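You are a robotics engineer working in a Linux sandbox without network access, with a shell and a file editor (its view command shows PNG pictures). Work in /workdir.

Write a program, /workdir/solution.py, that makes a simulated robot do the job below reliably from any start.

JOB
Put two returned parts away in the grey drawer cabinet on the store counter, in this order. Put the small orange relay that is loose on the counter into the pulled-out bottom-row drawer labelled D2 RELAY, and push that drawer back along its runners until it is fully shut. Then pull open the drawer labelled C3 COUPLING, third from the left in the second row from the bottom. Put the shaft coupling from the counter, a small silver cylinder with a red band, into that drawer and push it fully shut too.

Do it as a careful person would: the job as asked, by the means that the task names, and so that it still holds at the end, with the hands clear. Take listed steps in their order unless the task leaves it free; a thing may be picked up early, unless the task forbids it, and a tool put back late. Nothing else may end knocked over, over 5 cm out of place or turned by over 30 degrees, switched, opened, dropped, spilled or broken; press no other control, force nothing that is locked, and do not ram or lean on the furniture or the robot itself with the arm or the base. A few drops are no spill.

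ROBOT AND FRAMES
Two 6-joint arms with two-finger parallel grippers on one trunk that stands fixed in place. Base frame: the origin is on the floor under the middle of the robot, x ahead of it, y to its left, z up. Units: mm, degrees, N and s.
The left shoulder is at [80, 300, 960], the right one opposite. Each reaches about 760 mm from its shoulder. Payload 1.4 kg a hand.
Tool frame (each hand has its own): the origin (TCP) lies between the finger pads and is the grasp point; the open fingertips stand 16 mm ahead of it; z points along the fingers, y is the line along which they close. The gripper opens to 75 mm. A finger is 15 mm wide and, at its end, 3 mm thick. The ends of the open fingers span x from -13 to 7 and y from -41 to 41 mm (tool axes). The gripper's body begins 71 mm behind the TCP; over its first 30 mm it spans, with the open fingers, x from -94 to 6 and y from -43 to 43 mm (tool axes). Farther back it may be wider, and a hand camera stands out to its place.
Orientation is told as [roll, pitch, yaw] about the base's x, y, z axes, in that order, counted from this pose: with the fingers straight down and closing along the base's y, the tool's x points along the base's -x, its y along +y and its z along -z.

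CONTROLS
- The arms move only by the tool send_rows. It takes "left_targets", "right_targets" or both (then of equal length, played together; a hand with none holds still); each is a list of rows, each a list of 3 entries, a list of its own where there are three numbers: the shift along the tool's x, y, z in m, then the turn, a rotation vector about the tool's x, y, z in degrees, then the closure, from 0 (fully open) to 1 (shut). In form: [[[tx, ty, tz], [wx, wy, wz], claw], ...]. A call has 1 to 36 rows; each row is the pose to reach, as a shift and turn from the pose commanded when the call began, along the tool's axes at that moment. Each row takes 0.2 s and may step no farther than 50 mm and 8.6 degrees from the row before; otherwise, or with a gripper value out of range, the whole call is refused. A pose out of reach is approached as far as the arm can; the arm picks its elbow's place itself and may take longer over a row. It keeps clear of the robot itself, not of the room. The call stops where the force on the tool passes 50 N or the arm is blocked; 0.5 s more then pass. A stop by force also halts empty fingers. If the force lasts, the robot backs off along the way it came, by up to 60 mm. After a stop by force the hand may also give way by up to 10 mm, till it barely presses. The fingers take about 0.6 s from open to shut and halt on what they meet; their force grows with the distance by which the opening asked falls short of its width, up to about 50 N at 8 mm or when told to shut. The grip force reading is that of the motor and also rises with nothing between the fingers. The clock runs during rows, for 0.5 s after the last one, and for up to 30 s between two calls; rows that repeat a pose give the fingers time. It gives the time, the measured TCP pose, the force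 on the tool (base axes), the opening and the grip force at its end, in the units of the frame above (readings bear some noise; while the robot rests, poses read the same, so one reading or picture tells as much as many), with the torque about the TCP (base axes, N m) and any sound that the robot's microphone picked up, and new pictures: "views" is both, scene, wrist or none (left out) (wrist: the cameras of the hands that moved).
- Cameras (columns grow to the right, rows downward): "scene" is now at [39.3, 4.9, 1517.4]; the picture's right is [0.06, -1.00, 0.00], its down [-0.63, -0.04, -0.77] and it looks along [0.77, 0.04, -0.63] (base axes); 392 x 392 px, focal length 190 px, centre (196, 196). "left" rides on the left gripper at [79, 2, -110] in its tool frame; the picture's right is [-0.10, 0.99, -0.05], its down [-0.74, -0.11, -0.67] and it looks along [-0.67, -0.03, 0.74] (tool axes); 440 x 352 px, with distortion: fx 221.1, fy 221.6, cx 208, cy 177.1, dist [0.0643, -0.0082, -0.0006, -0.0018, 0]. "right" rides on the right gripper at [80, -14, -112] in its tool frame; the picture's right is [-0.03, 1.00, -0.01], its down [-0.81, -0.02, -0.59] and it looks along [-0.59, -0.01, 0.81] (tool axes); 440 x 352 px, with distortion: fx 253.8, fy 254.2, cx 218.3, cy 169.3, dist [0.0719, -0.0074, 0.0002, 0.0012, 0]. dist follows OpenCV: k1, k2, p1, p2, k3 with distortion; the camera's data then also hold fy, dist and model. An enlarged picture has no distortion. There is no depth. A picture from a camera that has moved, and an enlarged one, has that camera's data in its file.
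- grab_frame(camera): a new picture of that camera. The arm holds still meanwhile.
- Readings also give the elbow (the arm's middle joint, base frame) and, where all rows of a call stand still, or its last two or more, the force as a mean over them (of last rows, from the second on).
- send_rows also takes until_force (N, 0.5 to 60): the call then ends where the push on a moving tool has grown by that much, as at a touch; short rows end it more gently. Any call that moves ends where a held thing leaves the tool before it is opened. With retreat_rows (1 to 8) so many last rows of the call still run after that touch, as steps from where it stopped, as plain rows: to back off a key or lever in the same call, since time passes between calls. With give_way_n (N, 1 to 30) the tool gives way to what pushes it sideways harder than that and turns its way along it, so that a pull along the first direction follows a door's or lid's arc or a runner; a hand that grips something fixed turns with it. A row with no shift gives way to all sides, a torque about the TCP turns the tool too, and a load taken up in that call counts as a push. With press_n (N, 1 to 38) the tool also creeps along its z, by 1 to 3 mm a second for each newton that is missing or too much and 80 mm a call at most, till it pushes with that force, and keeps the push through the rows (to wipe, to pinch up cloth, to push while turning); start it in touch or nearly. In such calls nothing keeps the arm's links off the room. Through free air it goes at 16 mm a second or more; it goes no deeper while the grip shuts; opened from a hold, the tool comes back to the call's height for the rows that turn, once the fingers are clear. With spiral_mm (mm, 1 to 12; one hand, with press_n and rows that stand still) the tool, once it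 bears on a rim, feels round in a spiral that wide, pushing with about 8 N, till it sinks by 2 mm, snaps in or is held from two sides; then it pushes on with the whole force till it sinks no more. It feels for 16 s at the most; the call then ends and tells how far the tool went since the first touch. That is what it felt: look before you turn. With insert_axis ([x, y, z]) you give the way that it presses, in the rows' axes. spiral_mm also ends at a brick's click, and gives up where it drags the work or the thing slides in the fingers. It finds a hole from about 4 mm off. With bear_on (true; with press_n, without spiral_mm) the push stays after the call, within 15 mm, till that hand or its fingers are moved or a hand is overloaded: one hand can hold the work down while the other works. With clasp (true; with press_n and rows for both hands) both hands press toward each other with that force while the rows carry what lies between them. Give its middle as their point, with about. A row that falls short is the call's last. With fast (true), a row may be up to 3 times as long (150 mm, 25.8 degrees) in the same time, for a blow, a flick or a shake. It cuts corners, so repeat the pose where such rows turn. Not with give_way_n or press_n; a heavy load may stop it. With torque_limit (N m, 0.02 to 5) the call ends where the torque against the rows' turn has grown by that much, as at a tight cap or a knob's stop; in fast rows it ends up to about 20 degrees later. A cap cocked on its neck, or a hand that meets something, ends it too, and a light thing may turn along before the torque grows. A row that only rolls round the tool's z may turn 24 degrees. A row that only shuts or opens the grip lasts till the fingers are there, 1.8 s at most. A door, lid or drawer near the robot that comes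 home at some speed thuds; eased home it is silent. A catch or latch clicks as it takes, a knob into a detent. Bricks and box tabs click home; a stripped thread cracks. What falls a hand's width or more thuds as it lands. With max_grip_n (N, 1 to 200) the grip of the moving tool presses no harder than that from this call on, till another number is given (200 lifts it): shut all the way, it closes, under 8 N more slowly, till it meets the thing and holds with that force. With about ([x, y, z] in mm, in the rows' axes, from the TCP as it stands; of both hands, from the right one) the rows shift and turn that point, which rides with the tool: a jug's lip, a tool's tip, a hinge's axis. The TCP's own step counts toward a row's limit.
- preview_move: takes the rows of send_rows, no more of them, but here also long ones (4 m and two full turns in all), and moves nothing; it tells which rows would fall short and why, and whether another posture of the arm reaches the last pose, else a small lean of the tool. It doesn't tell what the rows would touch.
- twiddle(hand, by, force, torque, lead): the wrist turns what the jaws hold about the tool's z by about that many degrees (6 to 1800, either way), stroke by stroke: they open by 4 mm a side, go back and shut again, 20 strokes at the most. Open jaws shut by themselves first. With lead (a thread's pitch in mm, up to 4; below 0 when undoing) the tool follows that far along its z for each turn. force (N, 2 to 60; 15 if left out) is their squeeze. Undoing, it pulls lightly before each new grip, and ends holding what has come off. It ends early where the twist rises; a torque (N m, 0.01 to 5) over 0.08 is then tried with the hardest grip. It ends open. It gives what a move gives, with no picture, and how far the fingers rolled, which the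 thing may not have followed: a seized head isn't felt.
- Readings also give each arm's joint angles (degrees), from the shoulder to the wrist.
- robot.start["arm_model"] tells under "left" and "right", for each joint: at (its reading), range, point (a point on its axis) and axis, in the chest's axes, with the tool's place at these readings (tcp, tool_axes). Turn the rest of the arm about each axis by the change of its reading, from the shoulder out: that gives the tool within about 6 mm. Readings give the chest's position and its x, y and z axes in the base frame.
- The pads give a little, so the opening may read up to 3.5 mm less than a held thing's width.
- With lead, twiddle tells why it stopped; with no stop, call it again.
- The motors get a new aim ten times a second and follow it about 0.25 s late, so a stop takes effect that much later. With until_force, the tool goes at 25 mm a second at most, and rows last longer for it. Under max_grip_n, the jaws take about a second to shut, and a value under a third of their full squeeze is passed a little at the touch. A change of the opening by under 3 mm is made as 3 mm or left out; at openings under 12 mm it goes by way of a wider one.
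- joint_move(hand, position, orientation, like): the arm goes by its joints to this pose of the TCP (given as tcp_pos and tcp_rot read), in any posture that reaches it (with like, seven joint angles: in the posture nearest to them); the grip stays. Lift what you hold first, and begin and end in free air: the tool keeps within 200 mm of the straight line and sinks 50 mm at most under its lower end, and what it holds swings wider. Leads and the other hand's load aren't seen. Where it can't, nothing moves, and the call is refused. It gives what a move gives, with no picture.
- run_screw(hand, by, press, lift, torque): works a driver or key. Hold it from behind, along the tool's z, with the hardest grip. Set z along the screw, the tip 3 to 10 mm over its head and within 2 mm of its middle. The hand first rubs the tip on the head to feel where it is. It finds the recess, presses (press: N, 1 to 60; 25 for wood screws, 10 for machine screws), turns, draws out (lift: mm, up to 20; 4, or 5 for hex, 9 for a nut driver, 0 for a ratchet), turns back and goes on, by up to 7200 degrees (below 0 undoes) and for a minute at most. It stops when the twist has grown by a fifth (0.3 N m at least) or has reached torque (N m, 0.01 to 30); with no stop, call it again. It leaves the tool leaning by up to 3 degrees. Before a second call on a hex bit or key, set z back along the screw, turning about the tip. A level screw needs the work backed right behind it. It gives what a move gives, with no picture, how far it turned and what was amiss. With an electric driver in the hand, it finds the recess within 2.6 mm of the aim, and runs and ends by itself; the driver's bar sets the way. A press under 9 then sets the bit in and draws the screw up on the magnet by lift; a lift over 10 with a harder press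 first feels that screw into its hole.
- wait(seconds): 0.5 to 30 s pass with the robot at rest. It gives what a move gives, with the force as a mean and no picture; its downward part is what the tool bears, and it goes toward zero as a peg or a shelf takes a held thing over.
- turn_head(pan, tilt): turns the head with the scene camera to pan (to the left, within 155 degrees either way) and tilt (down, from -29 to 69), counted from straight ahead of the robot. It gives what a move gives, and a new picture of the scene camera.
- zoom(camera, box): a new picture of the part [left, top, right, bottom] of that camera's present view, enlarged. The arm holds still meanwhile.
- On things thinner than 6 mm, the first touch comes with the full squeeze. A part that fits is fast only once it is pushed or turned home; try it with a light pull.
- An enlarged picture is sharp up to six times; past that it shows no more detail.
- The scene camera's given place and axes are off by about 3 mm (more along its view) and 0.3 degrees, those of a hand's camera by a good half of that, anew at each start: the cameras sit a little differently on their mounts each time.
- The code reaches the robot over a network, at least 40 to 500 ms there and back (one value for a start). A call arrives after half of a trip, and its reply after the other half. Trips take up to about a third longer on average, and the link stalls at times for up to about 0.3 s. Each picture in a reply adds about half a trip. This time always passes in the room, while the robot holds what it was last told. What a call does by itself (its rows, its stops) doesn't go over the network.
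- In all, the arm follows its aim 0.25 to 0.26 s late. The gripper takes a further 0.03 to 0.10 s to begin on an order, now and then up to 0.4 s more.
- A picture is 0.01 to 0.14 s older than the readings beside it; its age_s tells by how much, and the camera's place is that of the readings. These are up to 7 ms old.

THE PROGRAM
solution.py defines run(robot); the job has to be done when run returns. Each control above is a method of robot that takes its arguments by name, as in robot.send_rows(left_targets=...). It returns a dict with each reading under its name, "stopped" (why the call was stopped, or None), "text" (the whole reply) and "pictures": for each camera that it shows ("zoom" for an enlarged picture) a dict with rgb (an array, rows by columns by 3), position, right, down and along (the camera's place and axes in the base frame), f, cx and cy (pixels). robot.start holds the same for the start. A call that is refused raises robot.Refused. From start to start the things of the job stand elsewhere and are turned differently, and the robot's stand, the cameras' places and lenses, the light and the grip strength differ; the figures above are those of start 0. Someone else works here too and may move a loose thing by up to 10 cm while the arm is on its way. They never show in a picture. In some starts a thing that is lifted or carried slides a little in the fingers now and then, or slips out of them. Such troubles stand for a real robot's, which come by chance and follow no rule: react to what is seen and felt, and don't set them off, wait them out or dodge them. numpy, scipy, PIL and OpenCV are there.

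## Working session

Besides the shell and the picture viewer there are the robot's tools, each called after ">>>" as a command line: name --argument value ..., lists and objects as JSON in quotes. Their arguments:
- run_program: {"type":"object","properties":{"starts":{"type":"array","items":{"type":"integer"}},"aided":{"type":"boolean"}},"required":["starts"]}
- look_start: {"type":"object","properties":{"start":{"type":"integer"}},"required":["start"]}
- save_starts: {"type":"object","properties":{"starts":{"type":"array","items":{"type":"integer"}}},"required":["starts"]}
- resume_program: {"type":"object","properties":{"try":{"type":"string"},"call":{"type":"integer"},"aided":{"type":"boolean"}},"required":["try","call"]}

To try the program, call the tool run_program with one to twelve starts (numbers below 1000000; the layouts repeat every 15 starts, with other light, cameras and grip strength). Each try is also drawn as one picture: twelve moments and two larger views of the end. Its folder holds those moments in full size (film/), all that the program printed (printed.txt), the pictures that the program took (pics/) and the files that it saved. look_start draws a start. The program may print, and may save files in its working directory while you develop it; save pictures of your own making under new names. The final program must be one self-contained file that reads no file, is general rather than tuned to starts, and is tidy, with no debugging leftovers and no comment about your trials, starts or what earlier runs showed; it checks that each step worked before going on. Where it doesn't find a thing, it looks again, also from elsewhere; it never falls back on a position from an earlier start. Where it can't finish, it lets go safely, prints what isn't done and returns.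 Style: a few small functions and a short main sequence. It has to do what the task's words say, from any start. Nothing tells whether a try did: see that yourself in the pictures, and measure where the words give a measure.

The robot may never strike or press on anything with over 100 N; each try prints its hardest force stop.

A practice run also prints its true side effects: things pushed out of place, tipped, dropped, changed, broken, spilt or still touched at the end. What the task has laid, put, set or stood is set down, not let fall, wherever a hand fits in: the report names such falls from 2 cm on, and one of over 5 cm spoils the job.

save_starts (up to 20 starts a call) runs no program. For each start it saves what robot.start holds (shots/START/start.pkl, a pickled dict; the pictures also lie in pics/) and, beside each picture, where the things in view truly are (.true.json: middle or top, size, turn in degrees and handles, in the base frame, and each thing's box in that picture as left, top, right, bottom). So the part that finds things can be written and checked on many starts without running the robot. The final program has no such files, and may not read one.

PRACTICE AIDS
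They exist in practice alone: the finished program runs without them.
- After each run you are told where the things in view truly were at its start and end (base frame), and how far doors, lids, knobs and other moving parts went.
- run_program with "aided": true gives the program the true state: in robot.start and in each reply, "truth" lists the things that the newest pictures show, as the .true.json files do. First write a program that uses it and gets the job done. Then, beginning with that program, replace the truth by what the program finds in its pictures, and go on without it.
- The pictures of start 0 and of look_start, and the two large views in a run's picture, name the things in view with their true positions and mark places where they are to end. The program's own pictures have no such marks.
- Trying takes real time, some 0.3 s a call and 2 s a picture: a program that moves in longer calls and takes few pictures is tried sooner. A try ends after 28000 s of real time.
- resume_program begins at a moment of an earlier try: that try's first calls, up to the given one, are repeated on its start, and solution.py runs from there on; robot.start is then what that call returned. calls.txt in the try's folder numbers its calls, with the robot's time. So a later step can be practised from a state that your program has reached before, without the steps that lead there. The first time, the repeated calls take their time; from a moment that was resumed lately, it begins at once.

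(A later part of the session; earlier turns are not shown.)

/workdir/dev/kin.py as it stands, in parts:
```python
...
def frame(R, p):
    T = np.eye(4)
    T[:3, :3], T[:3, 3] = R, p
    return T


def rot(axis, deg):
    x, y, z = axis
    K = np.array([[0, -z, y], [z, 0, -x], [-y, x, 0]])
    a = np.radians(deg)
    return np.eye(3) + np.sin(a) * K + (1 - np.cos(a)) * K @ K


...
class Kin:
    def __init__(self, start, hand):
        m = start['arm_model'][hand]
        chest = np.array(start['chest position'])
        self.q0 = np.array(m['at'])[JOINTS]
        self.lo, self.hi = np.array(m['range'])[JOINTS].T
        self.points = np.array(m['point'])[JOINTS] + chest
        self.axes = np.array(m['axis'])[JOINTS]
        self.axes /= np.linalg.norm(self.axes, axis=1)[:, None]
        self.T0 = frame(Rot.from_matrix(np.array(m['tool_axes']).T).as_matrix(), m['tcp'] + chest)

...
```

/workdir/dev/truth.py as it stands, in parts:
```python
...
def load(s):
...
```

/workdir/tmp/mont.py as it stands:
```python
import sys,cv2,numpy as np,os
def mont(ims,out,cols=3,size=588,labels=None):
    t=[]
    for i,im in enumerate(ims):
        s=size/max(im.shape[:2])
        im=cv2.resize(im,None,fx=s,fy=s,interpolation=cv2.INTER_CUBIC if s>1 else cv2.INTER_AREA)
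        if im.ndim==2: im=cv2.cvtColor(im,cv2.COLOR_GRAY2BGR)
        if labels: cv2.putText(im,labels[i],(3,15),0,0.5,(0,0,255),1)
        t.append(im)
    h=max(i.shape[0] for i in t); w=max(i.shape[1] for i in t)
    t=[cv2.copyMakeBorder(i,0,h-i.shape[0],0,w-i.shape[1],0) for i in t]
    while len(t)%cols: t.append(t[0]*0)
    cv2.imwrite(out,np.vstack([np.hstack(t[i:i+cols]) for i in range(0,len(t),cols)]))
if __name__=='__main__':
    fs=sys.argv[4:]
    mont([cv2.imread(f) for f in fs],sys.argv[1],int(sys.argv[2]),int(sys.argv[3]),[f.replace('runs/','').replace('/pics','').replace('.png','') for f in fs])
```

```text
right 14 t 24.8 err [0.  1.2 1.3] [ 0.2 -0.5  0.2] fk [ 0.4 -0.3  0.8] F [ 2.1  1.1 -0.6] q [ 25.7  -6.5 166.  -64.7 101.7 -88.8] None []
right 4 t 26.3 err [-5.1 -3.4 -0.4] [-0.3  0.7 -0.1] fk [ 0.2 -0.  -0.4] F [-4.1 -0.3  2.4] q [ 18.2  17.8 141.4 -63.7  98.5 -89.4] None []
right 2 t 27.3 err [ 1.8  0.6 -3.6] [ 0.2 -0.2 -0. ] fk [ 0.  -0.1 -0.5] F [ 1.  -0.3 -3.5] q [ 18.1  13.7 138.4 -57.2  97.6 -89.3] None []
right 2 t 28.3 err [2.5 0.6 8.1] [ 0.6 -0.1 -0.1] fk [-0.1  0.1  0.4] F [-0.9  0.5  2.1] q [ 18.1  17.8 139.5 -62.9  97.6 -89.5] None []
right 14 t 31.7 err [ 1.3 -1.2 -2.7] [ 0.   0.1 -0.5] fk [ 0.2 -0.2  0.4] F [ 1.9 -0.9 -1.2] q [ 25.  -13.6 141.  -31.5 121.8   2.6] None []
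right 4 t 33.1 err [-4.  -0.3  0.8] [ 0.1 -0.5  0.6] fk [ 0.1 -0.3  0.5] F [-3.9  0.  -2. ] q [ 11.3  -6.  120.7  -5.2  90.2   0.6] None []
right 14 t 36.6 err [ 3.2  0.2 -0.8] [ 0.8  0.2 -0.7] fk [ 0.  -0.4  0.4] F [2.8 0.5 0.7] q [  2.7  -4.4 159.5 -59.2  78.7  88.2] None []
right 3 t 37.9 err [-3.9  0.5 -1.3] [0.5 0.6 0.3] fk [ 0.1 -0.   0.5] F [-5.9  0.9  3.7] q [  2.4  15.2 145.9 -70.7  80.9  90.2] None []

start 10: the program ran to its end; ended at 50 s after 29 calls; force stops 0; side effects: none; picture: runs/006_start10/film.png
truly, at the start (base frame, mm): timer relay middle [437.0, 271.0, 795.0], turned 172.0 degrees; electrics cabinet drawer d-two middle [534.0, 369.0, 821.0], slid to 132.7 (shut 0.0, open 140.0); electrics cabinet drawer c-three middle [731.0, 334.0, 931.0], slid to 0.0 (shut 0.0, open 140.0); shaft coupling middle [527.0, 223.0, 793.0], turned 57.0 degrees; issue card middle [206.0, 467.0, 777.0], turned -48.0 degrees; electrics cabinet drawer c-two middle [638.0, 451.0, 931.0], slid to 0.0 (shut 0.0, open 140.0); electrics cabinet drawer d-one middle [545.0, 569.0, 821.0], slid to 0.0 (shut 0.0, open 140.0); electrics cabinet drawer b-two middle [638.0, 451.0, 1041.0], slid to 0.0 (shut 0.0, open 140.0); electrics cabinet drawer d-three middle [731.0, 334.0, 821.0], slid to 0.0 (shut 0.0, open 140.0); electrics cabinet drawer b-one middle [545.0, 569.0, 1041.0], slid to 0.0 (shut 0.0, open 140.0); electrics cabinet drawer b-three middle [731.0, 334.0, 1041.0], slid to 0.0 (shut 0.0, open 140.0); electrics cabinet drawer a-two middle [638.0, 451.0, 1151.0], slid to 0.0 (shut 0.0, open 140.0); electrics cabinet drawer a-one middle [545.0, 569.0, 1151.0], slid to 0.0 (shut 0.0, open 140.0); fittings cabinet drawer c-four middle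 [422.0, 727.0, 919.0], slid to 0.0 (shut 0.0, open 139.0); electrics cabinet drawer a-three middle [731.0, 334.0, 1151.0], slid to 0.0 (shut 0.0, open 140.0); fittings cabinet drawer d-four middle [422.0, 727.0, 817.0], slid to 0.0 (shut 0.0, open 139.0)
truly, at the end (base frame, mm): timer relay middle [437.0, 271.0, 795.0], turned 172.0 degrees; electrics cabinet drawer d-two middle [534.0, 369.0, 821.0], slid to 132.7 (shut 0.0, open 140.0); electrics cabinet drawer c-three middle [731.0, 334.0, 931.0], slid to 0.0 (shut 0.0, open 140.0); shaft coupling middle [527.0, 223.0, 793.0], turned 57.0 degrees; electrics cabinet drawer b-three middle [731.0, 334.0, 1041.0], slid to 0.0 (shut 0.0, open 140.0); plug-in relay middle [554.0, 345.0, 814.0], turned 33.0 degrees; electrics cabinet drawer a-three middle [731.0, 334.0, 1151.0], slid to 0.0 (shut 0.0, open 140.0); electrics cabinet drawer b-two middle [638.0, 451.0, 1041.0], slid to 0.0 (shut 0.0, open 140.0); electrics cabinet drawer b-four middle [824.0, 216.0, 1041.0], slid to 0.0 (shut 0.0, open 140.0); electrics cabinet drawer c-two middle [638.0, 451.0, 931.0], slid to 0.0 (shut 0.0, open 140.0); electrics cabinet drawer c-four middle [824.0, 216.0, 931.0], slid to 0.0 (shut 0.0, open 140.0); plug-in relay middle [517.0, 394.0, 814.0], turned 34.0 degrees; electrics cabinet drawer d-three middle [731.0, 334.0, 821.0], slid to 0.0 (shut 0.0, open 140.0); stepper motor middle [845.0, 192.0, 935.0], turned 32.0 degrees; electrics cabinet drawer a-two middle [638.0, 451.0, 1151.0], slid to 0.0 (shut 0.0, open 140.0); electrics cabinet drawer a-four middle [824.0, 216.0, 1151.0], slid to 0.0 (shut 0.0, open 140.0)
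truly, parts that move: electrics cabinet drawer d-two slides from 0 (shut) to 140 (open) mm: 132.7 at the start, 132.7 to 132.7 on the way, 132.7 at the end; electrics cabinet drawer c-three slides from 0 (shut) to 140 (open) mm: 0 at the start, 0 to 0 on the way, 0 at the end; electrics cabinet drawer c-two slides from 0 (shut) to 140 (open) mm: 0 at the start, 0 to 0 on the way, 0 at the end; electrics cabinet drawer d-one slides from 0 (shut) to 140 (open) mm: 0 at the start, 0 to 0 on the way, 0 at the end; electrics cabinet drawer b-two slides from 0 (shut) to 140 (open) mm: 0 at the start, 0 to 0 on the way, 0 at the end; electrics cabinet drawer d-three slides from 0 (shut) to 140 (open) mm: 0 at the start, 0 to 0 on the way, 0 at the end; electrics cabinet drawer b-one slides from 0 (shut) to 140 (open) mm: 0 at the start, 0 to 0 on the way, 0 at the end; electrics cabinet drawer b-three slides from 0 (shut) to 140 (open) mm: 0 at the start, 0 to 0 on the way, 0 at the end
t 5.5 err [ 0.1 -0.3 -3.1] [ 0.2  0.4 -0. ] fk [-0.4 -0.2 -0. ] F [3.8 0.1 0.4] q [-0.4  8.2 91.2 66.  90.1 -0.3] None []
right 9 t 8.3 err [-0.2  0.3  4.6] [-0.3 -0.2  0.1] fk [-0.3 -0.2 -0.1] F [0.6 2.4 3.1] q [ -0.8 -49.9 134.1  20.6  89.3   0. ] None []
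left 7 t 16.6 err [-0.4  3.9  0.5] [-0.6 -0.3 -0.2] fk [-0.3 -0.2 -0. ] F [-0.4  1.6  2.2] q [  7.2  -8.4 133.9   9.2  90.2  -0.2] None []
left 4 t 18.4 err [ 0.3 -2.6 -3.1] [ 0.1 -0.3  0.4] fk [ 0.1 -0.3  0.4] F [-6.9  2.7 -1.8] q [ 11.    3.6 115.9  32.1 101.4  20. ] None []
left 5 t 20.5 err [-1.5  3.4 -3.4] [-0.6  1.  -0.4] fk [-0.4  0.  -0.4] F [-3.8  1.1 -0.8] q [ 11.9  13.3 111.4  11.4  90.4   0.2] None []
left 4 t 22.4 err [ 2.5 -2.5  4.3] [ 1.  -0.8  0.6] fk [-0.3 -0.7  0.2] F [-6.3  2.2 -2.3] q [ 14.4  23.8  89.1  37.9 100.1  18.7] None []
left 5 t 24.4 err [-1.  -1.1  2.4] [-0.5  0.6 -0.4] fk [-0.4 -0.  -0.2] F [ 3.6 -0.2  2.1] q [  4.7 -15.1 127.9  17.9  90.8   0.7] None []
left 4 t 26.3 err [-1.1 -4.1 -4.8] [0.  0.7 0. ] fk [-0.1 -0.1  0.3] F [-5.8 -1.1 -1.5] q [ -6.2   2.  125.5 -11.8  90.5   0.3] None []
left 2 t 27.7 err [4.3 1.2 7.4] [-0.3 -1.5 -0. ] fk [-0.1  0.3  0.4] F [1.  0.4 2.5] q [ -6.9   4.4 136.9 -37.8  90.2   0. ] None []
left 5 t 29.8 err [-0.6  2.9 -4.2] [ 0.4  0.6 -0. ] fk [-0.3  0.1  0. ] F [4.9 1.3 0.2] q [ 3.100e+00 -2.130e+01  1.644e+02 -4.750e+01  8.860e+01 -1.000e-01] None []
left 13 t 33.5 err [-3.7  2.3 -1.4] [-0.6 -0.3  0.6] fk [-0.1 -0.3  0. ] F [-3.   0.7  2.4] q [  9.5  15.1 144.7 -64.1  82.1  88.7] None []
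left 4 t 35.4 err [ 1.4 -5.2  4.6] [ 1.2  0.6 -0.2] fk [-0.2 -0.  -0.2] F [-8.1  0.1  2.3] q [  1.   30.1 124.3 -60.5  83.3  89.8] None []
left 2 t 36.8 err [  2.   -1.3 -11.6] [-1.3  0.1 -0.4] fk [-0.2 -0.3  0.1] F [ 2.9  0.2 -3.4] q [  0.7  26.1 123.1 -52.9  83.6  89.7] None []
left 2 t 38.4 err [ 0.4 -0.8 14.2] [ 1.  -0.1 -0.2] fk [ 0.  -0.2  0. ] F [-2.3  0.5  1.7] q [  0.7  28.  124.4 -58.4  83.8  89.7] None []
left 14 t 42.3 err [ 1.7  5.2 -7.9] [-0.7  0.1 -0.2] fk [-0.2  0.  -0. ] F [ 1.7 -0.2 -0.9] q [  3.9   7.1 125.3 -36.6  61.   -2.6] None []
left 5 t 44.3 err [-4.5 -0.6  5.8] [ 0.8 -0.2  0.7] fk [-0.1 -0.5 -0.4] F [-5.8  1.8 -2.3] q [  9.4   9.6 105.4  -5.2  89.2  -0.7] None []
left 14 t 48.2 err [ 3.4 -1.4  1. ] [ 0.3  0.3 -0.5] fk [ 0.2 -0.   0.2] F [0.  0.5 2. ] q [ 23.6  16.1 139.  -59.8  98.3 -88.7] None []
left 3 t 49.9 err [-3.5 -0.2 -3.1] [0.7 0.  0.2] fk [-0.3  0.1  0.1] F [-2.8 -0.7 -0.7] q [ 15.6  27.3 129.6 -66.2  97.  -90.1] None []

start 11: the program ran to its end; ended at 46 s after 27 calls; force stops 0; side effects: none; picture: runs/006_start11/film.png
truly, at the start (base frame, mm): timer relay middle [466.0, 99.0, 915.0], turned 14.0 degrees; electrics cabinet drawer d-two middle [684.0, 166.0, 942.0], slid to 144.6 (shut 0.0, open 148.0); electrics cabinet drawer c-three middle [845.0, 36.0, 1060.0], slid to 0.0 (shut 0.0, open 148.0); shaft coupling middle [565.0, -7.0, 913.0], turned -13.0 degrees; issue card middle [409.0, 420.0, 896.0], turned -79.0 degrees; pre-inked stamp middle [477.0, 641.0, 932.0], turned -83.0 degrees
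truly, at the end (base frame, mm): timer relay middle [466.0, 99.0, 915.0], turned 14.0 degrees; electrics cabinet drawer d-two middle [684.0, 166.0, 942.0], slid to 144.6 (shut 0.0, open 148.0); electrics cabinet drawer c-three middle [845.0, 36.0, 1060.0], slid to 0.0 (shut 0.0, open 148.0); shaft coupling middle [565.0, -7.0, 913.0], turned -13.0 degrees; electrics cabinet drawer b-three middle [845.0, 36.0, 1178.0], slid to 0.0 (shut 0.0, open 148.0); plug-in relay middle [689.0, 136.0, 936.0], turned 1.0 degrees; electrics cabinet drawer a-three middle [845.0, 36.0, 1296.0], slid to 0.0 (shut 0.0, open 148.0); electrics cabinet drawer b-four middle [862.0, -111.0, 1178.0], slid to 0.0 (shut 0.0, open 148.0); electrics cabinet drawer b-two middle [828.0, 183.0, 1178.0], slid to 0.0 (shut 0.0, open 148.0); electrics cabinet drawer c-four middle [862.0, -111.0, 1060.0], slid to 0.0 (shut 0.0, open 148.0); electrics cabinet drawer c-two middle [828.0, 183.0, 1060.0], slid to 0.0 (shut 0.0, open 148.0); electrics cabinet drawer d-three middle [845.0, 36.0, 942.0], slid to 0.0 (shut 0.0, open 148.0); electrics cabinet drawer a-four middle [862.0, -111.0, 1296.0], slid to 0.0 (shut 0.0, open 148.0); electrics cabinet drawer a-two middle [828.0, 183.0, 1296.0], slid to 0.0 (shut 0.0, open 148.0); electrics cabinet drawer d-four middle [862.0, -111.0, 942.0], slid to 0.0 (shut 0.0, open 148.0); blue terminal block middle [868.0, -137.0, 922.0], turned 8.0 degrees
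truly, parts that move: electrics cabinet drawer d-two slides from 0 (shut) to 148 (open) mm: 144.6 at the start, 144.6 to 144.6 on the way, 144.6 at the end; electrics cabinet drawer c-three slides from 0 (shut) to 148 (open) mm: 0 at the start, 0 to 0 on the way, 0 at the end; electrics cabinet drawer c-two slides from 0 (shut) to 148 (open) mm: 0 at the start, 0 to 0 on the way, 0 at the end; electrics cabinet drawer b-two slides from 0 (shut) to 148 (open) mm: 0 at the start, 0 to 0 on the way, 0 at the end; electrics cabinet drawer d-three slides from 0 (shut) to 148 (open) mm: 0 at the start, 0 to 0 on the way, 0 at the end; electrics cabinet drawer b-three slides from 0 (shut) to 148 (open) mm: 0 at the start, 0 to 0 on the way, 0 at the end; electrics cabinet drawer c-one slides from 0 (shut) to 148 (open) mm: 0 at the start, 0 to 0 on the way, 0 at the end; electrics cabinet drawer c-four slides from 0 (shut) to 148 (open) mm: 0 at the start, 0 to 0 on the way, 0 at the end
left 3 t 1.3 err [ 0.9  0.8 -0.1] [-0.3  0.6 -0.2] fk [-0.6 -0.4 -0.1] F [3.9 1.6 3.2] q [-43.8 -10.3 100.3  79.4  80.3 -42.6] None []
left 12 t 4.5 err [-1.6 -1.6  2.3] [ 0.5 -0.1  0. ] fk [ 0.  -0.3 -0.4] F [ 0.8 -0.1  2.7] q [-44.5 -50.5 134.7  20.7  88.7  -0.2] None []
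right 3 t 5.9 err [-1.3 -0.8 -3.1] [-0.1  0.8 -0.3] fk [-0.4 -0.  -0.2] F [-0.4 -0.9 -2.3] q [  0.4 -10.9 109.8  67.   90.    0. ] None []
right 9 t 8.5 err [ 0.2 -0.6  4.5] [ 0.2 -0.4 -0.2] fk [-0.3 -0.1  0.3] F [1.5 2.  3.9] q [ 5.000e-01 -5.000e+01  1.343e+02  2.020e+01  9.040e+01 -1.000e-01] None []
left 17 t 17.4 err [-1.9  4.5 -0.3] [-0.2 -0.7  0.1] fk [-0.   0.2 -0.7] F [-1.9  2.4 -1. ] q [28.1  2.6 96.6 35.2 90.  -0.3] None []
left 4 t 19.1 err [ 2.9 -0.4  2.2] [0.2 0.1 0. ] fk [-0.1  0.3  0.1] F [-2.8  2.2 -3.5] q [ 30.5  20.3  67.1  64.4 100.6  19.3] None []
left 5 t 21.1 err [-0.2  4.9 -1.2] [-0.6  0.7 -0.7] fk [0.2 0.4 0.2] F [-6.1  4.2 -0.6] q [32.8 40.5 43.3 51.9 90.5  0.5] None []
skip
left 6 t 23.2 err [  4.3 -10.4  -3.1] [ 0.5 -0.3  0.5] fk [ 0.1  0.1 -0.2] F [ 5.4 -2.7  4. ] q [19.2 18.8 64.7 46.2 90.3  0.2] None []
left 4 t 24.9 err [-5.   2.4  3. ] [ 0.   0.5 -0.4] fk [-0.4 -0.3 -0.6] F [-12.5   2.1  -6.9] q [12.8 34.2 51.  30.3 89.7  0.3] None []
left 2 t 26.4 err [ 6.9  0.3 -9.1] [0.1 0.3 0.2] fk [ 0.1 -0.6  0.3] F [10.5 -3.   1.9] q [12.8 28.4 75.9  0.9 89.7 -0.2] None []
left 5 t 28.3 err [0.4 2.1 3.6] [-0.  -0.6  0. ] fk [-0.2  0.1 -1.2] F [ 6.3 -1.8  2.8] q [ 17.8  -3.  117.1 -19.6  89.7   0. ] None []
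left 13 t 31.8 err [-5.8  3.2 -0.7] [-0.2 -0.3  0.6] fk [ 0.1 -0.2 -0.5] F [-4.7  2.1 -1.2] q [ 25.8  15.  107.4 -27.2  84.2  88.8] None []
left 5 t 33.7 err [-0.4 -5.2  7.1] [1.  0.5 0.1] fk [-0.1  0.1  0.3] F [-9.3  3.4 -1.1] q [ 20.2  41.1  69.8 -16.9  85.   89.5] None []
left 2 t 35.0 err [  3.1  -1.6 -11.2] [-1.2  0.1 -0.3] fk [-0.1  0.2  0.2] F [ 2.  -1.5 -0.9] q [19.8 41.3 64.8 -9.9 85.  89.7] None []
left 2 t 36.3 err [ 1.  -0.5  2.9] [-0.   0.  -0.2] fk [-0.6 -0.9  0. ] F [ 4.3 -2.2  1.4] q [ 19.9  41.   70.1 -16.1  85.1  89.7] None []
left 14 t 40.2 err [ 4.6  5.2 -4.2] [-0.8 -0.  -0.2] fk [-0.3 -0.6  0.3] F [ 9.5 -3.6  4.3] q [21.3 27.8 66.6  1.1 63.6 -2.3] None []
skip
left 13 t 43.8 err [-2.7 -3.4  1.3] [ 0.1 -0.4  0.1] fk [-0.3  0.   0.2] F [ 7.3 -5.5  0.8] q [ 36.   20.9  96.8 -22.6  95.8 -89.6] None []
left 3 t 45.2 err [-6.7 -0.7  6.6] [-0.1  0.   0.1] fk [-0.4 -0.7 -0.5] F [-8.5  5.5 -2. ] q [ 31.2  35.   79.6 -24.7  95.5 -90.1] None []
```

```bash
cd /workdir && cat > tmp/v.py <<'E'
import pickle,sys; sys.path.insert(0,'tmp')
from mont import *
ims=[]
for s in range(12):
    L=pickle.load(open(f'runs/006_start{s}/log.pkl','rb'))['log']
    ims.append(np.ascontiguousarray([e for e in L if e['tag']=='cab'][0]['pic']['rgb'][:,:,::-1]))
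mont(ims,'tmp/a.png',4,392,[str(i) for i in range(12)])
E
python3 tmp/v.py
```

```text
(no output)
```

View /workdir/tmp/a.png

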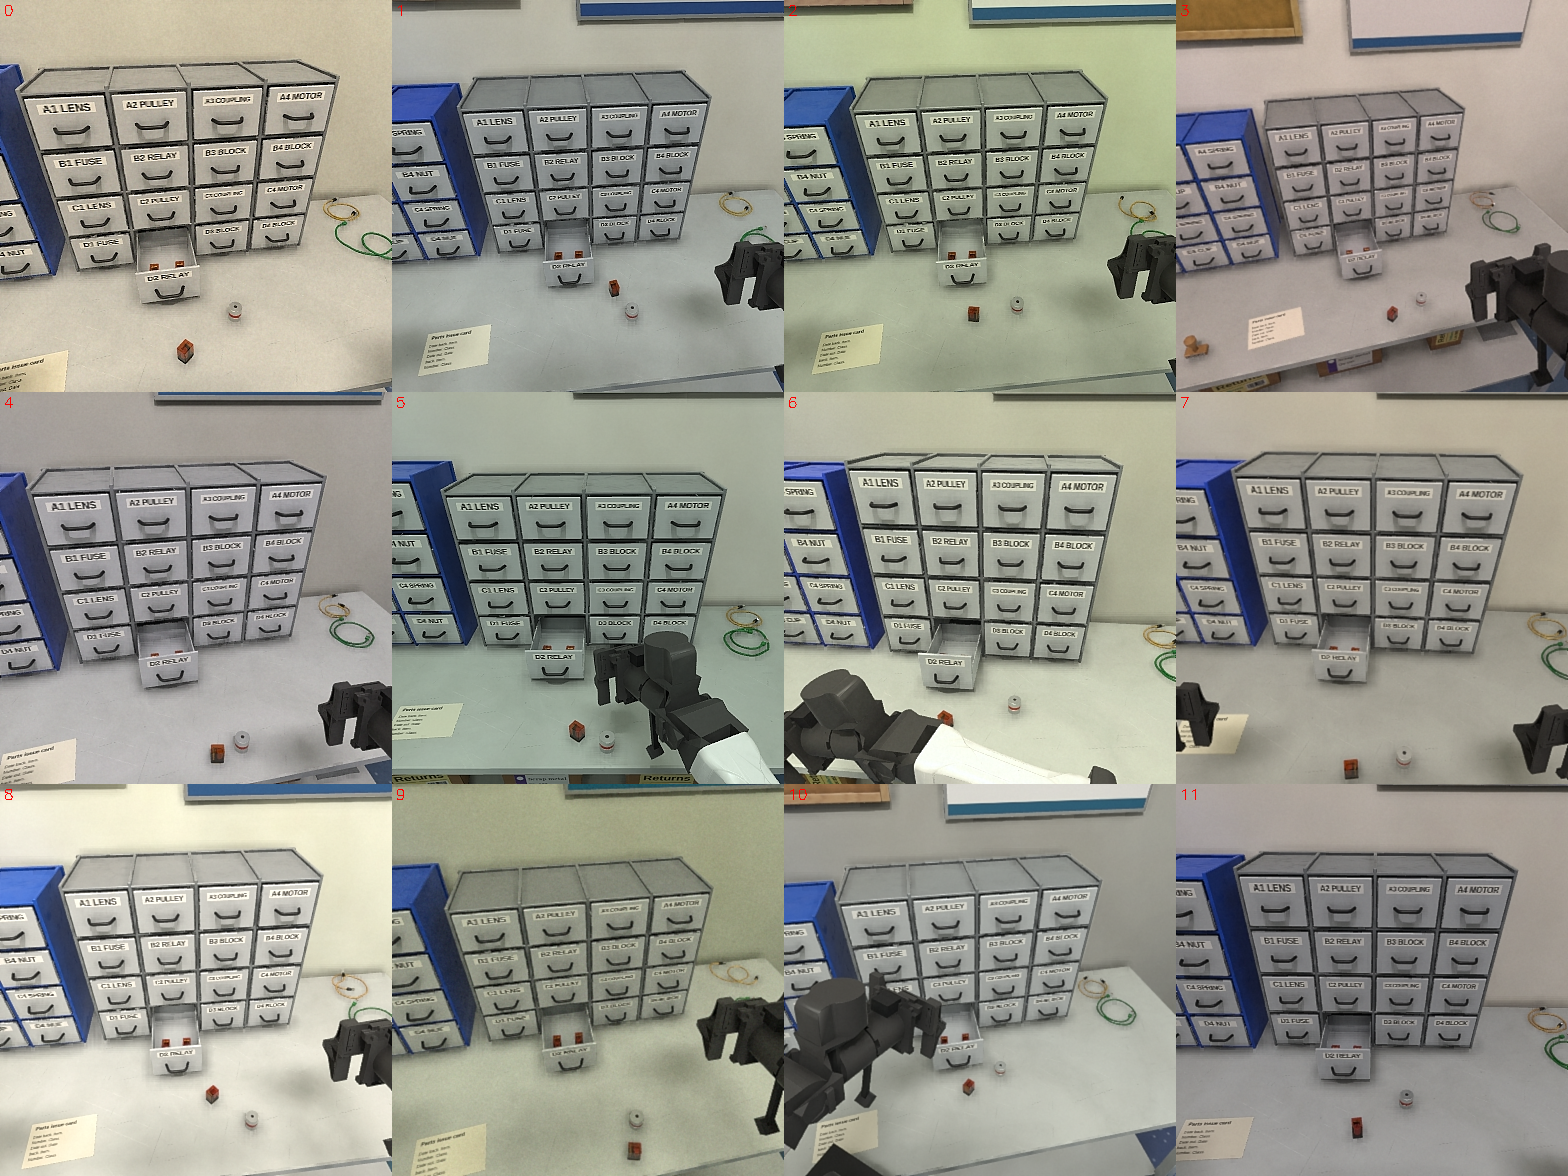

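```bash
cd /workdir && cat > dev/vis0.py <<'E'
import cv2, numpy as np, pickle
from scipy.ndimage import map_coordinates
from scipy.optimize import least_squares
from kin import *

class View:
    def __init__(self, p):
        self.rgb = np.ascontiguousarray(p['rgb'])
        self.f = np.array([p['f'], p.get('fy', p['f'])]); self.c = np.array([p['cx'], p['cy']]) - 0.5
        if p.get('dist') is not None:
            K = np.array([[self.f[0],0,self.c[0]],[0,self.f[1],self.c[1]],[0,0,1]])
            self.rgb = cv2.undistort(self.rgb, K, np.array(p['dist'], float))
        self.T = frame(Rot.from_matrix(np.array([p['right'], p['down'], p['along']]).T).as_matrix(), p['position'])
        self.grey = cv2.GaussianBlur(self.rgb.astype(np.float32).mean(2), (0,0), 0.6)
    def project(self, X, T=None):
        T = self.T if T is None else T
        d = (np.asarray(X, float) - T[:3,3]) @ T[:3,:3]
        z = np.maximum(d[...,2:], 1)
        return d[...,:2] / z * self.f + self.c, z[...,0]
    def ray(self, uv):
        uv = (np.asarray(uv, float) - self.c) / self.f
        return np.concatenate([uv, np.ones_like(uv[...,:1])], -1) @ self.T[:3,:3].T
    def sample(self, im, uv):
        return map_coordinates(im, [uv[...,1], uv[...,0]], order=1, cval=0)

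def bow(shape):
    # shape: v of the leg at u=9, 14, 19; u of the bar at v=16
    a, b, c, d = shape
    P = np.array([[19,-c,0],[14,-b,0],[9,-a,0],[d,-16,0],[0,-8,0],[0,0,0],[0,8,0],[d,16,0],[9,a,0],[14,b,0],[19,c,0.]])
    t = np.array([[1,-.3,0]]*3+[[0,1,0]]*5+[[1,.3,0]]*3)
    return P, t

def place(c, P):
    return (P * c[4:7]) @ rot((0,0,1), c[3]).T + c[:3]

def handles(c, shape):
    P, t = bow(shape)
    O = np.array([[0, 150.*(1-i), 110.*j] for j in range(4) for i in range(4)])
    O[1,0] = -c[7]/c[4]; O[6,0] = -c[8]/c[4]
    X = (O[:,None] + P).reshape(-1,3)
    return place(c, X), place(c, X + np.tile(t,(16,1)))

def ridges(view, X, X2, reach, T=None):
    uv, z = view.project(X, T)
    t = view.project(X2, T)[0] - uv
    L = np.linalg.norm(t, axis=1)
    n = t[:, ::-1] * [1,-1] / L[:,None]
    k = view.f[0] / z
    r = np.maximum(3.6 * k * np.sqrt(1+(((uv-view.c)/view.f*n).sum(1))**2), 0.9)
    m = int(reach / 3.6 * 4)
    s = np.arange(-m-8, m+9) / 4
    prof = view.sample(view.grey, uv[:,None] + (s*r[:,None])[...,None]*n[:,None]) + 8
    def avg(a, b): return np.mean([prof[:, 8+i:8+i+2*m+1] for i in range(a, b+1)], 0)
    lo, mid, hi = avg(-7,-5), avg(-3,3), avg(5,7)
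    score = np.log(np.minimum(lo, hi) / mid)
    i = score.argmax(1); rows = np.arange(len(i))
    win = prof[rows[:,None], i[:,None] + 8 + np.arange(-7, 8)]
    def edge(w):  # from the middle outward
        dark, light = w[:, 1:5].min(1), w[:, 5:].max(1)
        return 2.5 + np.clip((light[:,None] - w[:, 3:7]) / np.maximum(light - dark, 1)[:,None] * 2 - .5, 0, 1).sum(1)
    e1, e0 = edge(win[:, 7:]), edge(win[:, 7::-1])
    off = (i - m + (e1 - e0) / 2) / 4 * r
    ok = (score[rows, i] > 0.25) & (L > 0.3*k) & (i>0) & (i<2*m)
    return ok, uv + off[:,None]*n, n, k, (e1+e0)/4*3.6

def nudge(T, d):
    return T @ frame(Rot.from_rotvec(d[3:], degrees=True).as_matrix(), d[:3])

def coarse(view, c, shape):
    X, X2 = handles(c, shape)
    uv, z = view.project(X)
    t = view.project(X2)[0] - uv
    n = t[:, ::-1]*[1,-1]/np.linalg.norm(t,axis=1)[:,None] * (6.5*view.f[0]/z)[:,None]
    best = (-1, None)
    for rz in (-4,0,4):
      for rx in np.arange(-10,10.1,.5):
        for ry in np.arange(-10,10.1,.5):
            T = nudge(view.T, np.array([0,0,0,rx,ry,rz]))
            p = view.project(X, T)[0]
            g = view.sample(view.grey, np.array([p-n,p,p+n]))+8
            s = np.clip(np.log(np.minimum(g[0],g[2])/g[1]),0,.7).sum()
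            if s > best[0]: best = (s, T)
    return best[1]

def pnp(view, c, shape, T=None):
    T = coarse(view, c, shape) if T is None else T
    X, X2 = handles(c, shape)
    for reach in (16, 12, 8, 5):
        ok, m, n, k, w = ridges(view, X, X2, reach, T)
        f = lambda d: np.r_[((view.project(X[ok], nudge(T,d))[0]-m[ok])*n[ok]).sum(1)/k[ok], d*0.01]
        s = least_squares(f, np.zeros(6), loss='cauchy', f_scale=reach/8)
        T = nudge(T, s.x)
    res = s.fun[:-6]
    return T, (abs(res)<1.5).sum(), ok.sum(), np.median(abs(res))

def true_cab(s):
    from truth import load
    d, t = load(s)
    yaw=t['yaw']; a=rot((0,0,1),yaw)[:,0]; b=rot((0,0,1),yaw)[:,1]
    hD=np.array(t['D']['handles'][0]);hC=np.array(t['C']['handles'][0])
    return np.r_[hD + a*t['D']['now'], yaw, t['travel']/150, (hD-hC)@b/150, (hC[2]-hD[2])/110, t['D']['now'], 0]
E
cat > tmp/f1.py <<'E'
import sys; sys.path.insert(0,'dev')
from vis0 import *
np.set_printoptions(precision=2,suppress=True,linewidth=200)
shape=np.array([26.,28,30,0])
for s in range(12):
    L=pickle.load(open(f'runs/006_start{s}/log.pkl','rb'))['log']
    V=[View(e['pic']) for e in L if e['tag'] in('quad','d2')]
    c0=true_cab(s); c=c0.copy(); sh=shape.copy(); dr=np.zeros(2)
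    for reach in (16,10,6,4):
        M=[ridges(v,*handles(c,sh),reach,nudge(v.T,np.r_[0,0,0,dr[0],0,dr[1]])) for v in V]
        def f(x):
            cc=np.r_[x[:4],c0[4],x[4:7],0]; X,_=handles(cc,x[7:11])
            return np.concatenate([((v.project(X[ok],nudge(v.T,np.r_[0,0,0,x[11],0,x[12]]))[0]-m[ok])*n[ok]).sum(1)/k[ok] for v,(ok,m,n,k,w) in zip(V,M)]+[[x[2]-c0[2]]])
        r=least_squares(f,np.r_[c[:4],c[5:8],sh,dr],loss='cauchy',f_scale=reach/8,x_scale='jac')
        x=r.x; c=np.r_[x[:4],c0[4],x[4:7],0]; sh=x[7:11]; dr=x[11:]
    print(s,c0[4:7],(c-c0)*[1,1,1,1,100,100,100,1,1],sh,dr,len(r.fun),'%.2f'%np.median(abs(r.fun)),'w %.1f'%np.median(np.concatenate([m[4][m[0]] for m in M])))
E
python3 tmp/f1.py
```

```text
0 [1.04 1.1  1.04] [ 2.33 -0.56 -0.   -0.29  0.   -0.13  0.81  0.77  0.  ] [24.76 26.36 27.89  0.38] [0.17 0.29] 317 0.05 w 8.0
1 [0.94 0.92 0.99] [ 3.3  -0.99 -0.    0.04  0.   -0.33 -0.25  6.11  0.  ] [24.75 26.35 27.93  0.45] [0.03 0.05] 392 0.07 w 7.1
2 [0.91 0.91 0.98] [ 1.35 -3.73  0.   -0.15  0.    0.58 -0.27  6.32  0.  ] [24.76 26.35 27.92  0.45] [-0.16  0.29] 376 0.07 w 7.0
3 [0.97 0.89 0.97] [-0.37  1.29  0.   -0.04  0.    0.53  0.54  0.45  0.  ] [24.72 26.41 28.    0.48] [-0.04  0.11] 533 0.08 w 6.9
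4 [0.96 1.1  1.05] [ 0.37  4.54  0.    0.26  0.   -0.17 -0.3  -0.29  0.  ] [24.84 26.44 28.01  0.42] [ 0.2  -0.33] 362 0.06 w 7.8
5 [1.09 1.11 1.01] [ 2.02 -3.31  0.   -0.45  0.    0.22 -0.4   0.3   0.  ] [24.79 26.4  27.95  0.46] [0.12 0.35] 348 0.07 w 7.9
6 [1.11 1.   1.14] [ 0.58  6.12  0.    0.02  0.   -0.07 -0.33 -0.07  0.  ] [24.68 26.39 27.98  0.43] [ 0.03 -0.31] 331 0.07 w 8.1
7 [0.98 1.   1.08] [-2.89  1.66 -0.    0.2   0.   -0.56 -0.51 -0.45  0.  ] [24.81 26.5  28.07  0.41] [-0.07  0.01] 360 0.06 w 7.6
8 [0.94 0.92 1.01] [ 2.5  -0.52 -0.    0.04  0.   -0.74 -0.05  6.53  0.  ] [24.75 26.36 27.91  0.48] [-0.08  0.06] 374 0.06 w 7.1
9 [0.92 0.93 0.9 ] [-2.75  1.16 -0.    0.29  0.    0.99  0.34  0.42  0.  ] [24.72 26.31 27.86  0.49] [ 0.   -0.36] 385 0.07 w 6.8
10 [0.93 1.   1.  ] [-6.11  0.58  0.    0.06  0.   -0.2   0.1   6.55  0.  ] [24.71 26.28 27.9   0.47] [-0.39 -0.17] 373 0.07 w 7.2
11 [0.99 0.99 1.07] [-4.01 -1.7   0.   -0.03  0.   -0.66 -0.47 -0.43  0.  ] [ 25.03  26.44 121.8    0.54] [ 0.47 -0.32] 298 0.09 w 7.7
```

```bash
cd /workdir && cat >> dev/vis0.py <<'E'

SHAPE=np.array([24.76,26.37,27.95,0.45])
def scene_fit(s,L):
    V=[View(e['pic']) for e in L if e['tag'] in('quad','d2')]
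    c0=true_cab(s); c=c0.copy(); dr=np.zeros(2)
    for reach in (16,10,6,4):
        M=[ridges(v,*handles(c,SHAPE),reach,nudge(v.T,np.r_[0,0,0,dr[0],0,dr[1]])) for v in V]
        def f(x):
            cc=np.r_[x[:4],c0[4],x[4:7],0]; X,_=handles(cc,SHAPE)
            return np.concatenate([((v.project(X[ok],nudge(v.T,np.r_[0,0,0,x[7],0,x[8]]))[0]-m[ok])*n[ok]).sum(1)/k[ok] for v,(ok,m,n,k,w) in zip(V,M)]+[[x[2]-c0[2]]])
        r=least_squares(f,np.r_[c[:4],c[5:8],dr],loss='cauchy',f_scale=reach/8,x_scale='jac')
        x=r.x; c=np.r_[x[:4],c0[4],x[4:7],0]; dr=x[7:]
    for v in V: v.T=nudge(v.T,np.r_[0,0,0,dr[0],0,dr[1]])
    return c,V
def draw(view,pts=(),lines=(),T=None,z=2):
    im=cv2.resize(np.ascontiguousarray(view.rgb[:,:,::-1]),None,fx=z,fy=z,interpolation=cv2.INTER_CUBIC)
    f=lambda X:np.clip(((view.project(X,T)[0]+.5)*z-.5)*16,-1e6,1e6).round().astype(np.int32)
    if len(pts):
        for p in f(pts): cv2.circle(im,tuple(map(int,p)),24,(0,255,0),-1,cv2.LINE_AA,4)
    for l in lines: cv2.polylines(im,[f(l)],False,(0,0,255),1,cv2.LINE_AA,4)
    return im
E
cat > tmp/f2.py <<'E'
import sys; sys.path.insert(0,'dev'); sys.path.insert(0,'tmp')
from vis0 import *; from mont import mont
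ims=[]
for s in (0,1,9,8):
    L=pickle.load(open(f'runs/006_start{s}/log.pkl','rb'))['log']
    c,V=scene_fit(s,L)
    o=c[7]/c[4]
    rect=lambda u,v,w:place(c,np.array([[u,v-68,w-42],[u,v+68,w-42],[u,v+68,w+52],[u,v-68,w+52],[u,v-68,w-42]]))
    ims.append(draw(V[-1],handles(c,SHAPE)[0],[rect(27-o,0,0),rect(27,0,110),rect(27,-150,0)]))
mont(ims,'tmp/a.png',2,700)
E
python3 tmp/f2.py
```

```text
(no output)
```

View /workdir/tmp/a.png

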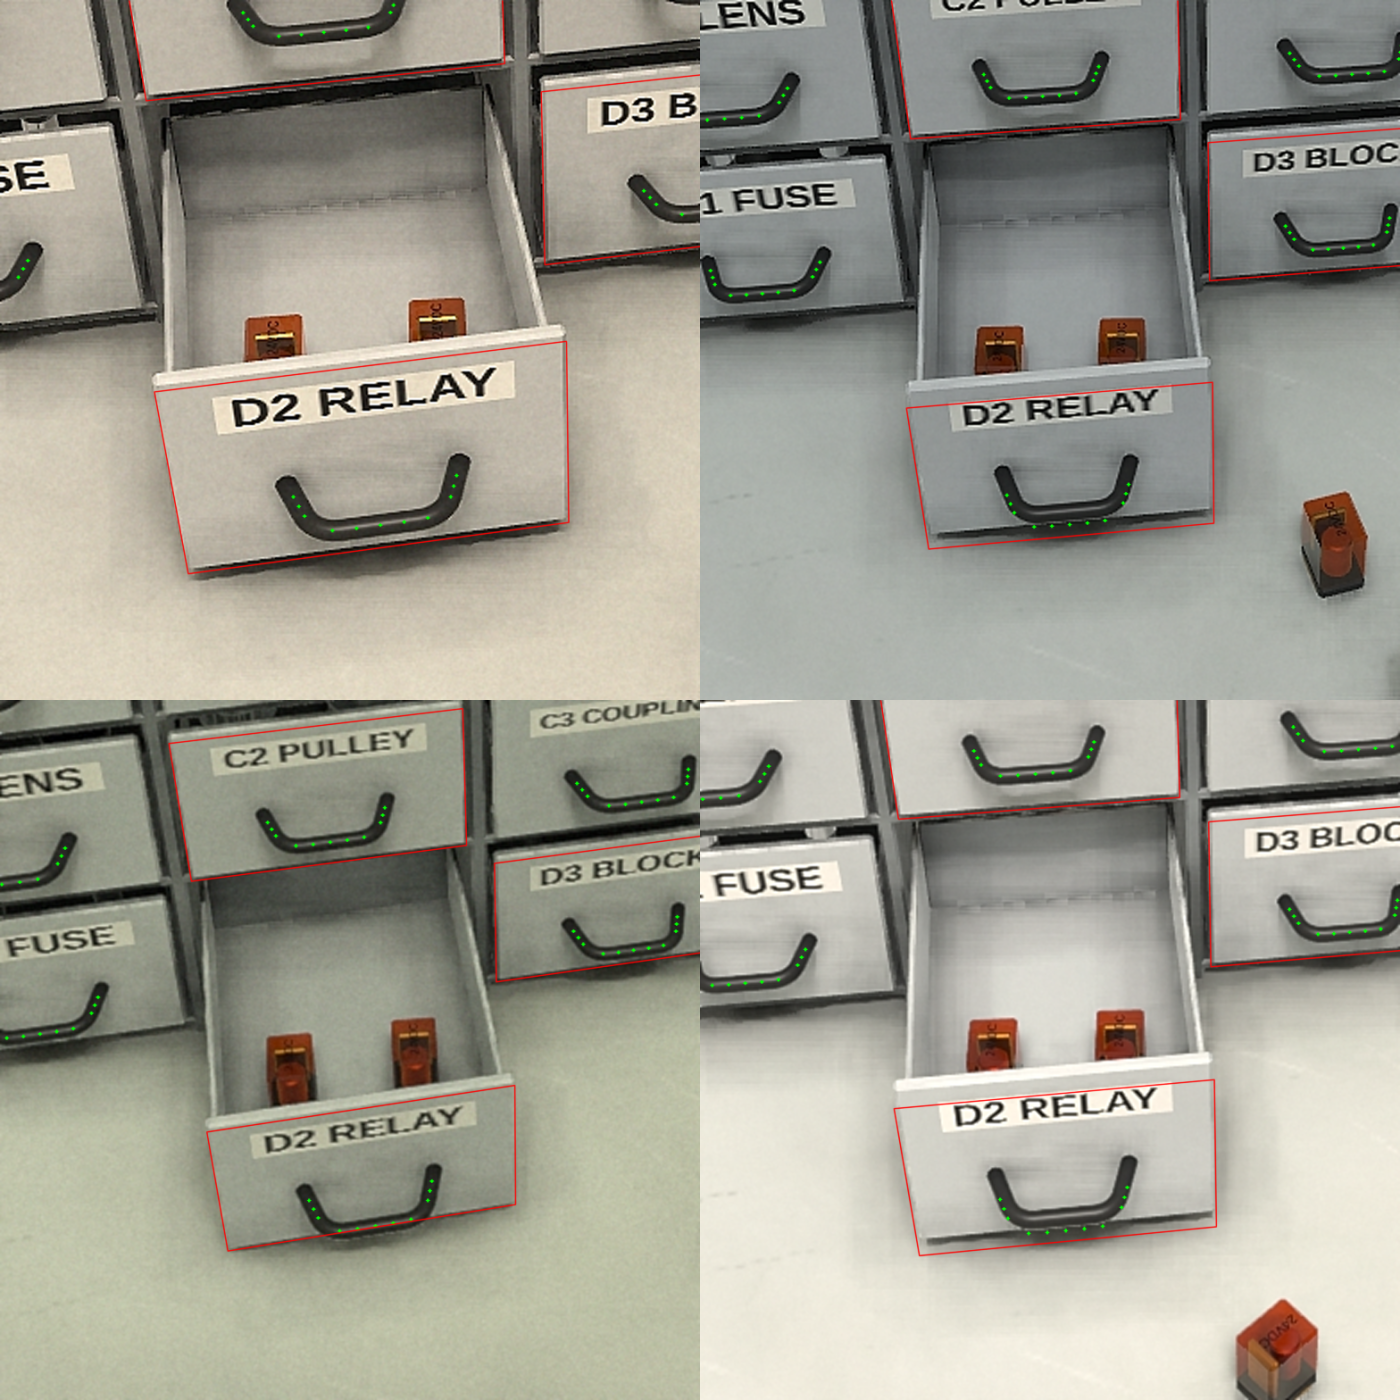

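```bash
cd /workdir && sed -i 's/lo, mid, hi = avg(-7,-5), avg(-3,3), avg(5,7)/lo, mid, hi = avg(-8,-5), np.max([avg(-3,-2), avg(-1,1), avg(2,3)], 0), avg(5,8)/' dev/vis0.py && cat > tmp/f3.py <<'E'
import sys; sys.path.insert(0,'dev'); sys.path.insert(0,'tmp')
from vis0 import *; from mont import mont
np.set_printoptions(precision=1,suppress=True,linewidth=200)
out={}
for s in range(12):
    L=pickle.load(open(f'runs/006_start{s}/log.pkl','rb'))['log']
    c,V=scene_fit(s,L); c0=true_cab(s); print('start',s,'out err %.1f'%(c[7]-c0[7])); c[:4]=c0[:4]; c[7]=c0[7]
    out[s]=[]
    for e in L:
        if e['tag']!='hand': continue
        v=View(e['pic']); T,n,m,med=pnp(v,c,SHAPE)
        true=T@np.linalg.inv(v.T)@e['T']
        E=np.linalg.inv(e['T'])@true
        if s in (0,3,6): print('  ',e['q'].round().astype(int),n,m,'%.2f'%med,'base',true[:3,3]-e['T'][:3,3],'rot tool',Rot.from_matrix(E[:3,:3]).as_rotvec(degrees=True))
        out[s].append(dict(q=e['q'],T=e['T'],true=true,n=n,med=med,hand=e['hand'],F=e['F'],cam=T))
pickle.dump(out,open('tmp/pnp.pkl','wb'))
E
time python3 tmp/f3.py
```

```text
start 0 out err 0.7
   [38  4 94 37 90  0] 35 39 0.17 base [-6.1 -4.1 -0.7] rot tool [-0.3  1.1 -0.1]
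   [ 36  20  68  64  80 -20] 11 11 0.02 base [-4.6 -5.6 -0.7] rot tool [-1.   0.4 -0.8]
   [18 10 88 38 90 -1] 44 46 0.08 base [-5.1  1.1 -1.1] rot tool [-0.5  1.  -0.2]
   [ 16  24  61  66  79 -19] 46 50 0.14 base [-4.  -2.3  2.4] rot tool [-1.   0.8 -0.2]
   [33 24 57 50 90  0] 39 44 0.17 base [-4.9 -3.5 -0.8] rot tool [-0.8  1.4 -0.4]
   [28 44 36 35 90  0] 23 26 0.25 base [-6.9 -1.5  1.8] rot tool [-4.3  3.8 -0.2]
   [27 33 69  4 90  0] 29 32 0.21 base [-5.5  1.1 -6.1] rot tool [-0.7  2.1 -0.1]
   [ 33   3 112 -19  90   0] 61 61 0.09 base [-4.1 -2.1 -4.8] rot tool [-0.5  1.3 -0.2]
   [ 26  -8 133 -30  98 -89] 51 61 0.14 base [-2.5 -1.  -6.3] rot tool [-1.  -0.9 -0.2]
   [ 18  21 102 -29  96 -90] 48 52 0.08 base [-1.2 -0.5 -6.3] rot tool [-1.  -0.7 -0.1]
   [ 18  21  96 -22  96 -90] 40 45 0.08 base [-1.1 -1.1 -6.7] rot tool [-1.1 -0.7 -0.1]
   [ 18  22 100 -27  96 -90] 46 49 0.06 base [-1.3 -0.8 -6.5] rot tool [-1.1 -0.7 -0.2]
   [ 22   7  96  -6 118   3] 42 43 0.07 base [-1.8  0.3 -3.2] rot tool [-0.6  1.  -0.6]
   [13 21 61 26 91  1] 43 45 0.15 base [-4.6  0.6 -2.6] rot tool [-0.9  1.3 -0.2]
   [  6   1 122 -26  82  88] 45 51 0.11 base [-2.6  0.4 -1.5] rot tool [1.  0.4 0.2]
   [  6  17 108 -35  83  90] 44 46 0.10 base [-2.1 -2.3 -1.7] rot tool [1.  0.6 0.1]
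start 1 out err -0.5
start 2 out err 0.0
start 3 out err 0.5
   [ 14  14 109  13  90   0] 69 81 0.09 base [ 0.9 -3.1 -4.1] rot tool [ 1.5  1.9 -4.6]
   [ 12  26  85  40  80 -19] 34 38 0.11 base [ 0.3 -1.9 -1. ] rot tool [ 0.5  2.6 -4.6]
   [  2  18 103  15  89  -1] 45 46 0.08 base [-0.2 -0.3 -3.8] rot tool [ 0.9  2.1 -4.9]
   [  0  28  82  41  79 -18] 51 52 0.08 base [ 0.4  1.  -1.9] rot tool [ 0.6  2.3 -4.4]
   [16 34 71 26 90  0] 73 78 0.12 base [ 1.1 -0.2 -5.3] rot tool [ 1.2  2.2 -4.9]
   [13 63 29 22 90  0] 49 50 0.09 base [ -2.    4.6 -11.1] rot tool [ 0.7  2.5 -4.9]
   [13 54 60 -8 90  0] 46 47 0.11 base [ 3.8  2.4 -4.1] rot tool [ 0.9  2.1 -4.6]
   [ 16  26 114 -44  90   0] 82 84 0.10 base [ 4.7 -1.7 -8.2] rot tool [ 1.3  2.3 -4.6]
   [  8  26 124 -56  96 -89] 73 82 0.12 base [ 4.1  5.7 -6.7] rot tool [-2.2  0.9 -4.6]
   [  6  51  83 -40  95 -90] 54 60 0.15 base [ 4.7  6.9 -7. ] rot tool [-2.3  1.2 -4.6]
   [  6  51  80 -34  95 -90] 41 48 0.25 base [ 3.9  1.5 -9.6] rot tool [-2.1 -1.9 -4.8]
   [  6  51  80 -37  95 -90] 45 51 0.06 base [ 5.   5.3 -8.3] rot tool [-2.4  1.1 -4.6]
   [  9  28  95 -28 117   2] 62 67 0.06 base [ 1.8 -0.5 -6.5] rot tool [ 1.3  1.9 -5.6]
   [ 2 38 63  7 90  1] 71 81 0.13 base [ 2.4  2.3 -6.3] rot tool [ 1.1  2.2 -4.5]
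   [ -4  32 113 -49  84  89] 63 67 0.08 base [  6.    2.1 -11.7] rot tool [ 2.2 -1.4 -4.1]
   [ -4  46  91 -49  85  90] 59 66 0.09 base [  8.3  -0.3 -10.8] rot tool [ 2.  -1.6 -4.1]
start 4 out err -0.2
start 5 out err 0.2
start 6 out err -0.2
   [-65 -27 113  49  90   0] 46 51 0.12 base [ 5.5  3.4 -8. ] rot tool [-2.8  2.  -0.4]
   [-69 -12  95  69  79 -20] 16 16 0.16 base [ 20.  -53.9 -45.1] rot tool [ -3.5   5.2 -11.8]
   [-97 -13 102  46  89  -1] 50 50 0.08 base [  7.3   2.2 -12.9] rot tool [-3.   3.1 -0.3]
   [-100    1   84   66   79  -19] 35 35 0.09 base [  8.2   1.9 -11.5] rot tool [-3.8  1.6  0.2]
   [-67 -11  85  57  89  -1] 51 57 0.08 base [ 2.4  0.8 -8.6] rot tool [-2.6  2.2  0.1]
   [-71   1  86  28  90   0] 39 39 0.11 base [  3.9   0.5 -13.1] rot tool [-2.4  2.5  0. ]
   [-71  -4 105   5  90   0] 27 33 0.28 base [ 10.9   0.  -14.5] rot tool [0.4 2.6 1.4]
   [-65 -37 130   2  92   0] 69 69 0.12 base [  3.1  -1.1 -10.2] rot tool [-1.6  2.5 -0. ]
   [-77 -42 141  -4 104 -88] 65 72 0.17 base [  6.1  -4.8 -16.2] rot tool [-3.1 -1.9 -0.5]
   [-82  -5 123 -22  98 -89] 37 45 0.89 base [ -7.1  -4.5 -21.2] rot tool [-2.7 -9.  -0.5]
   [-82  -5 115 -16  97 -89] 42 43 0.17 base [  2.7  -4.6 -20.6] rot tool [-3.  -3.2 -0.3]
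   [-82  -4 120 -20  98 -89] 41 49 0.70 base [ -4.6  -5.3 -20.7] rot tool [-3.  -8.4 -0.5]
   [-78 -17 107   6 122   3] 67 67 0.15 base [  1.2  -5.1 -16.7] rot tool [-1.5  3.3 -1.6]
   [-90  -1  77  33  90   1] 61 66 0.12 base [  1.9  -2.2 -17. ] rot tool [-2.3  3.1  0.1]
   [-102  -27  132   -9   78   88] 62 66 0.10 base [  2.3  -1.5 -17.3] rot tool [2.9 1.8 0.6]
   [-98 -10 126 -27  81  90] 54 59 0.11 base [ -0.1  -1.9 -19.6] rot tool [3.  1.4 0.4]
start 7 out err -0.4
start 8 out err 5.3
start 9 out err 0.2
start 10 out err 0.1
start 11 out err -0.3
real	0m48.118s
user	0m47.151s
sys	0m0.362s
```

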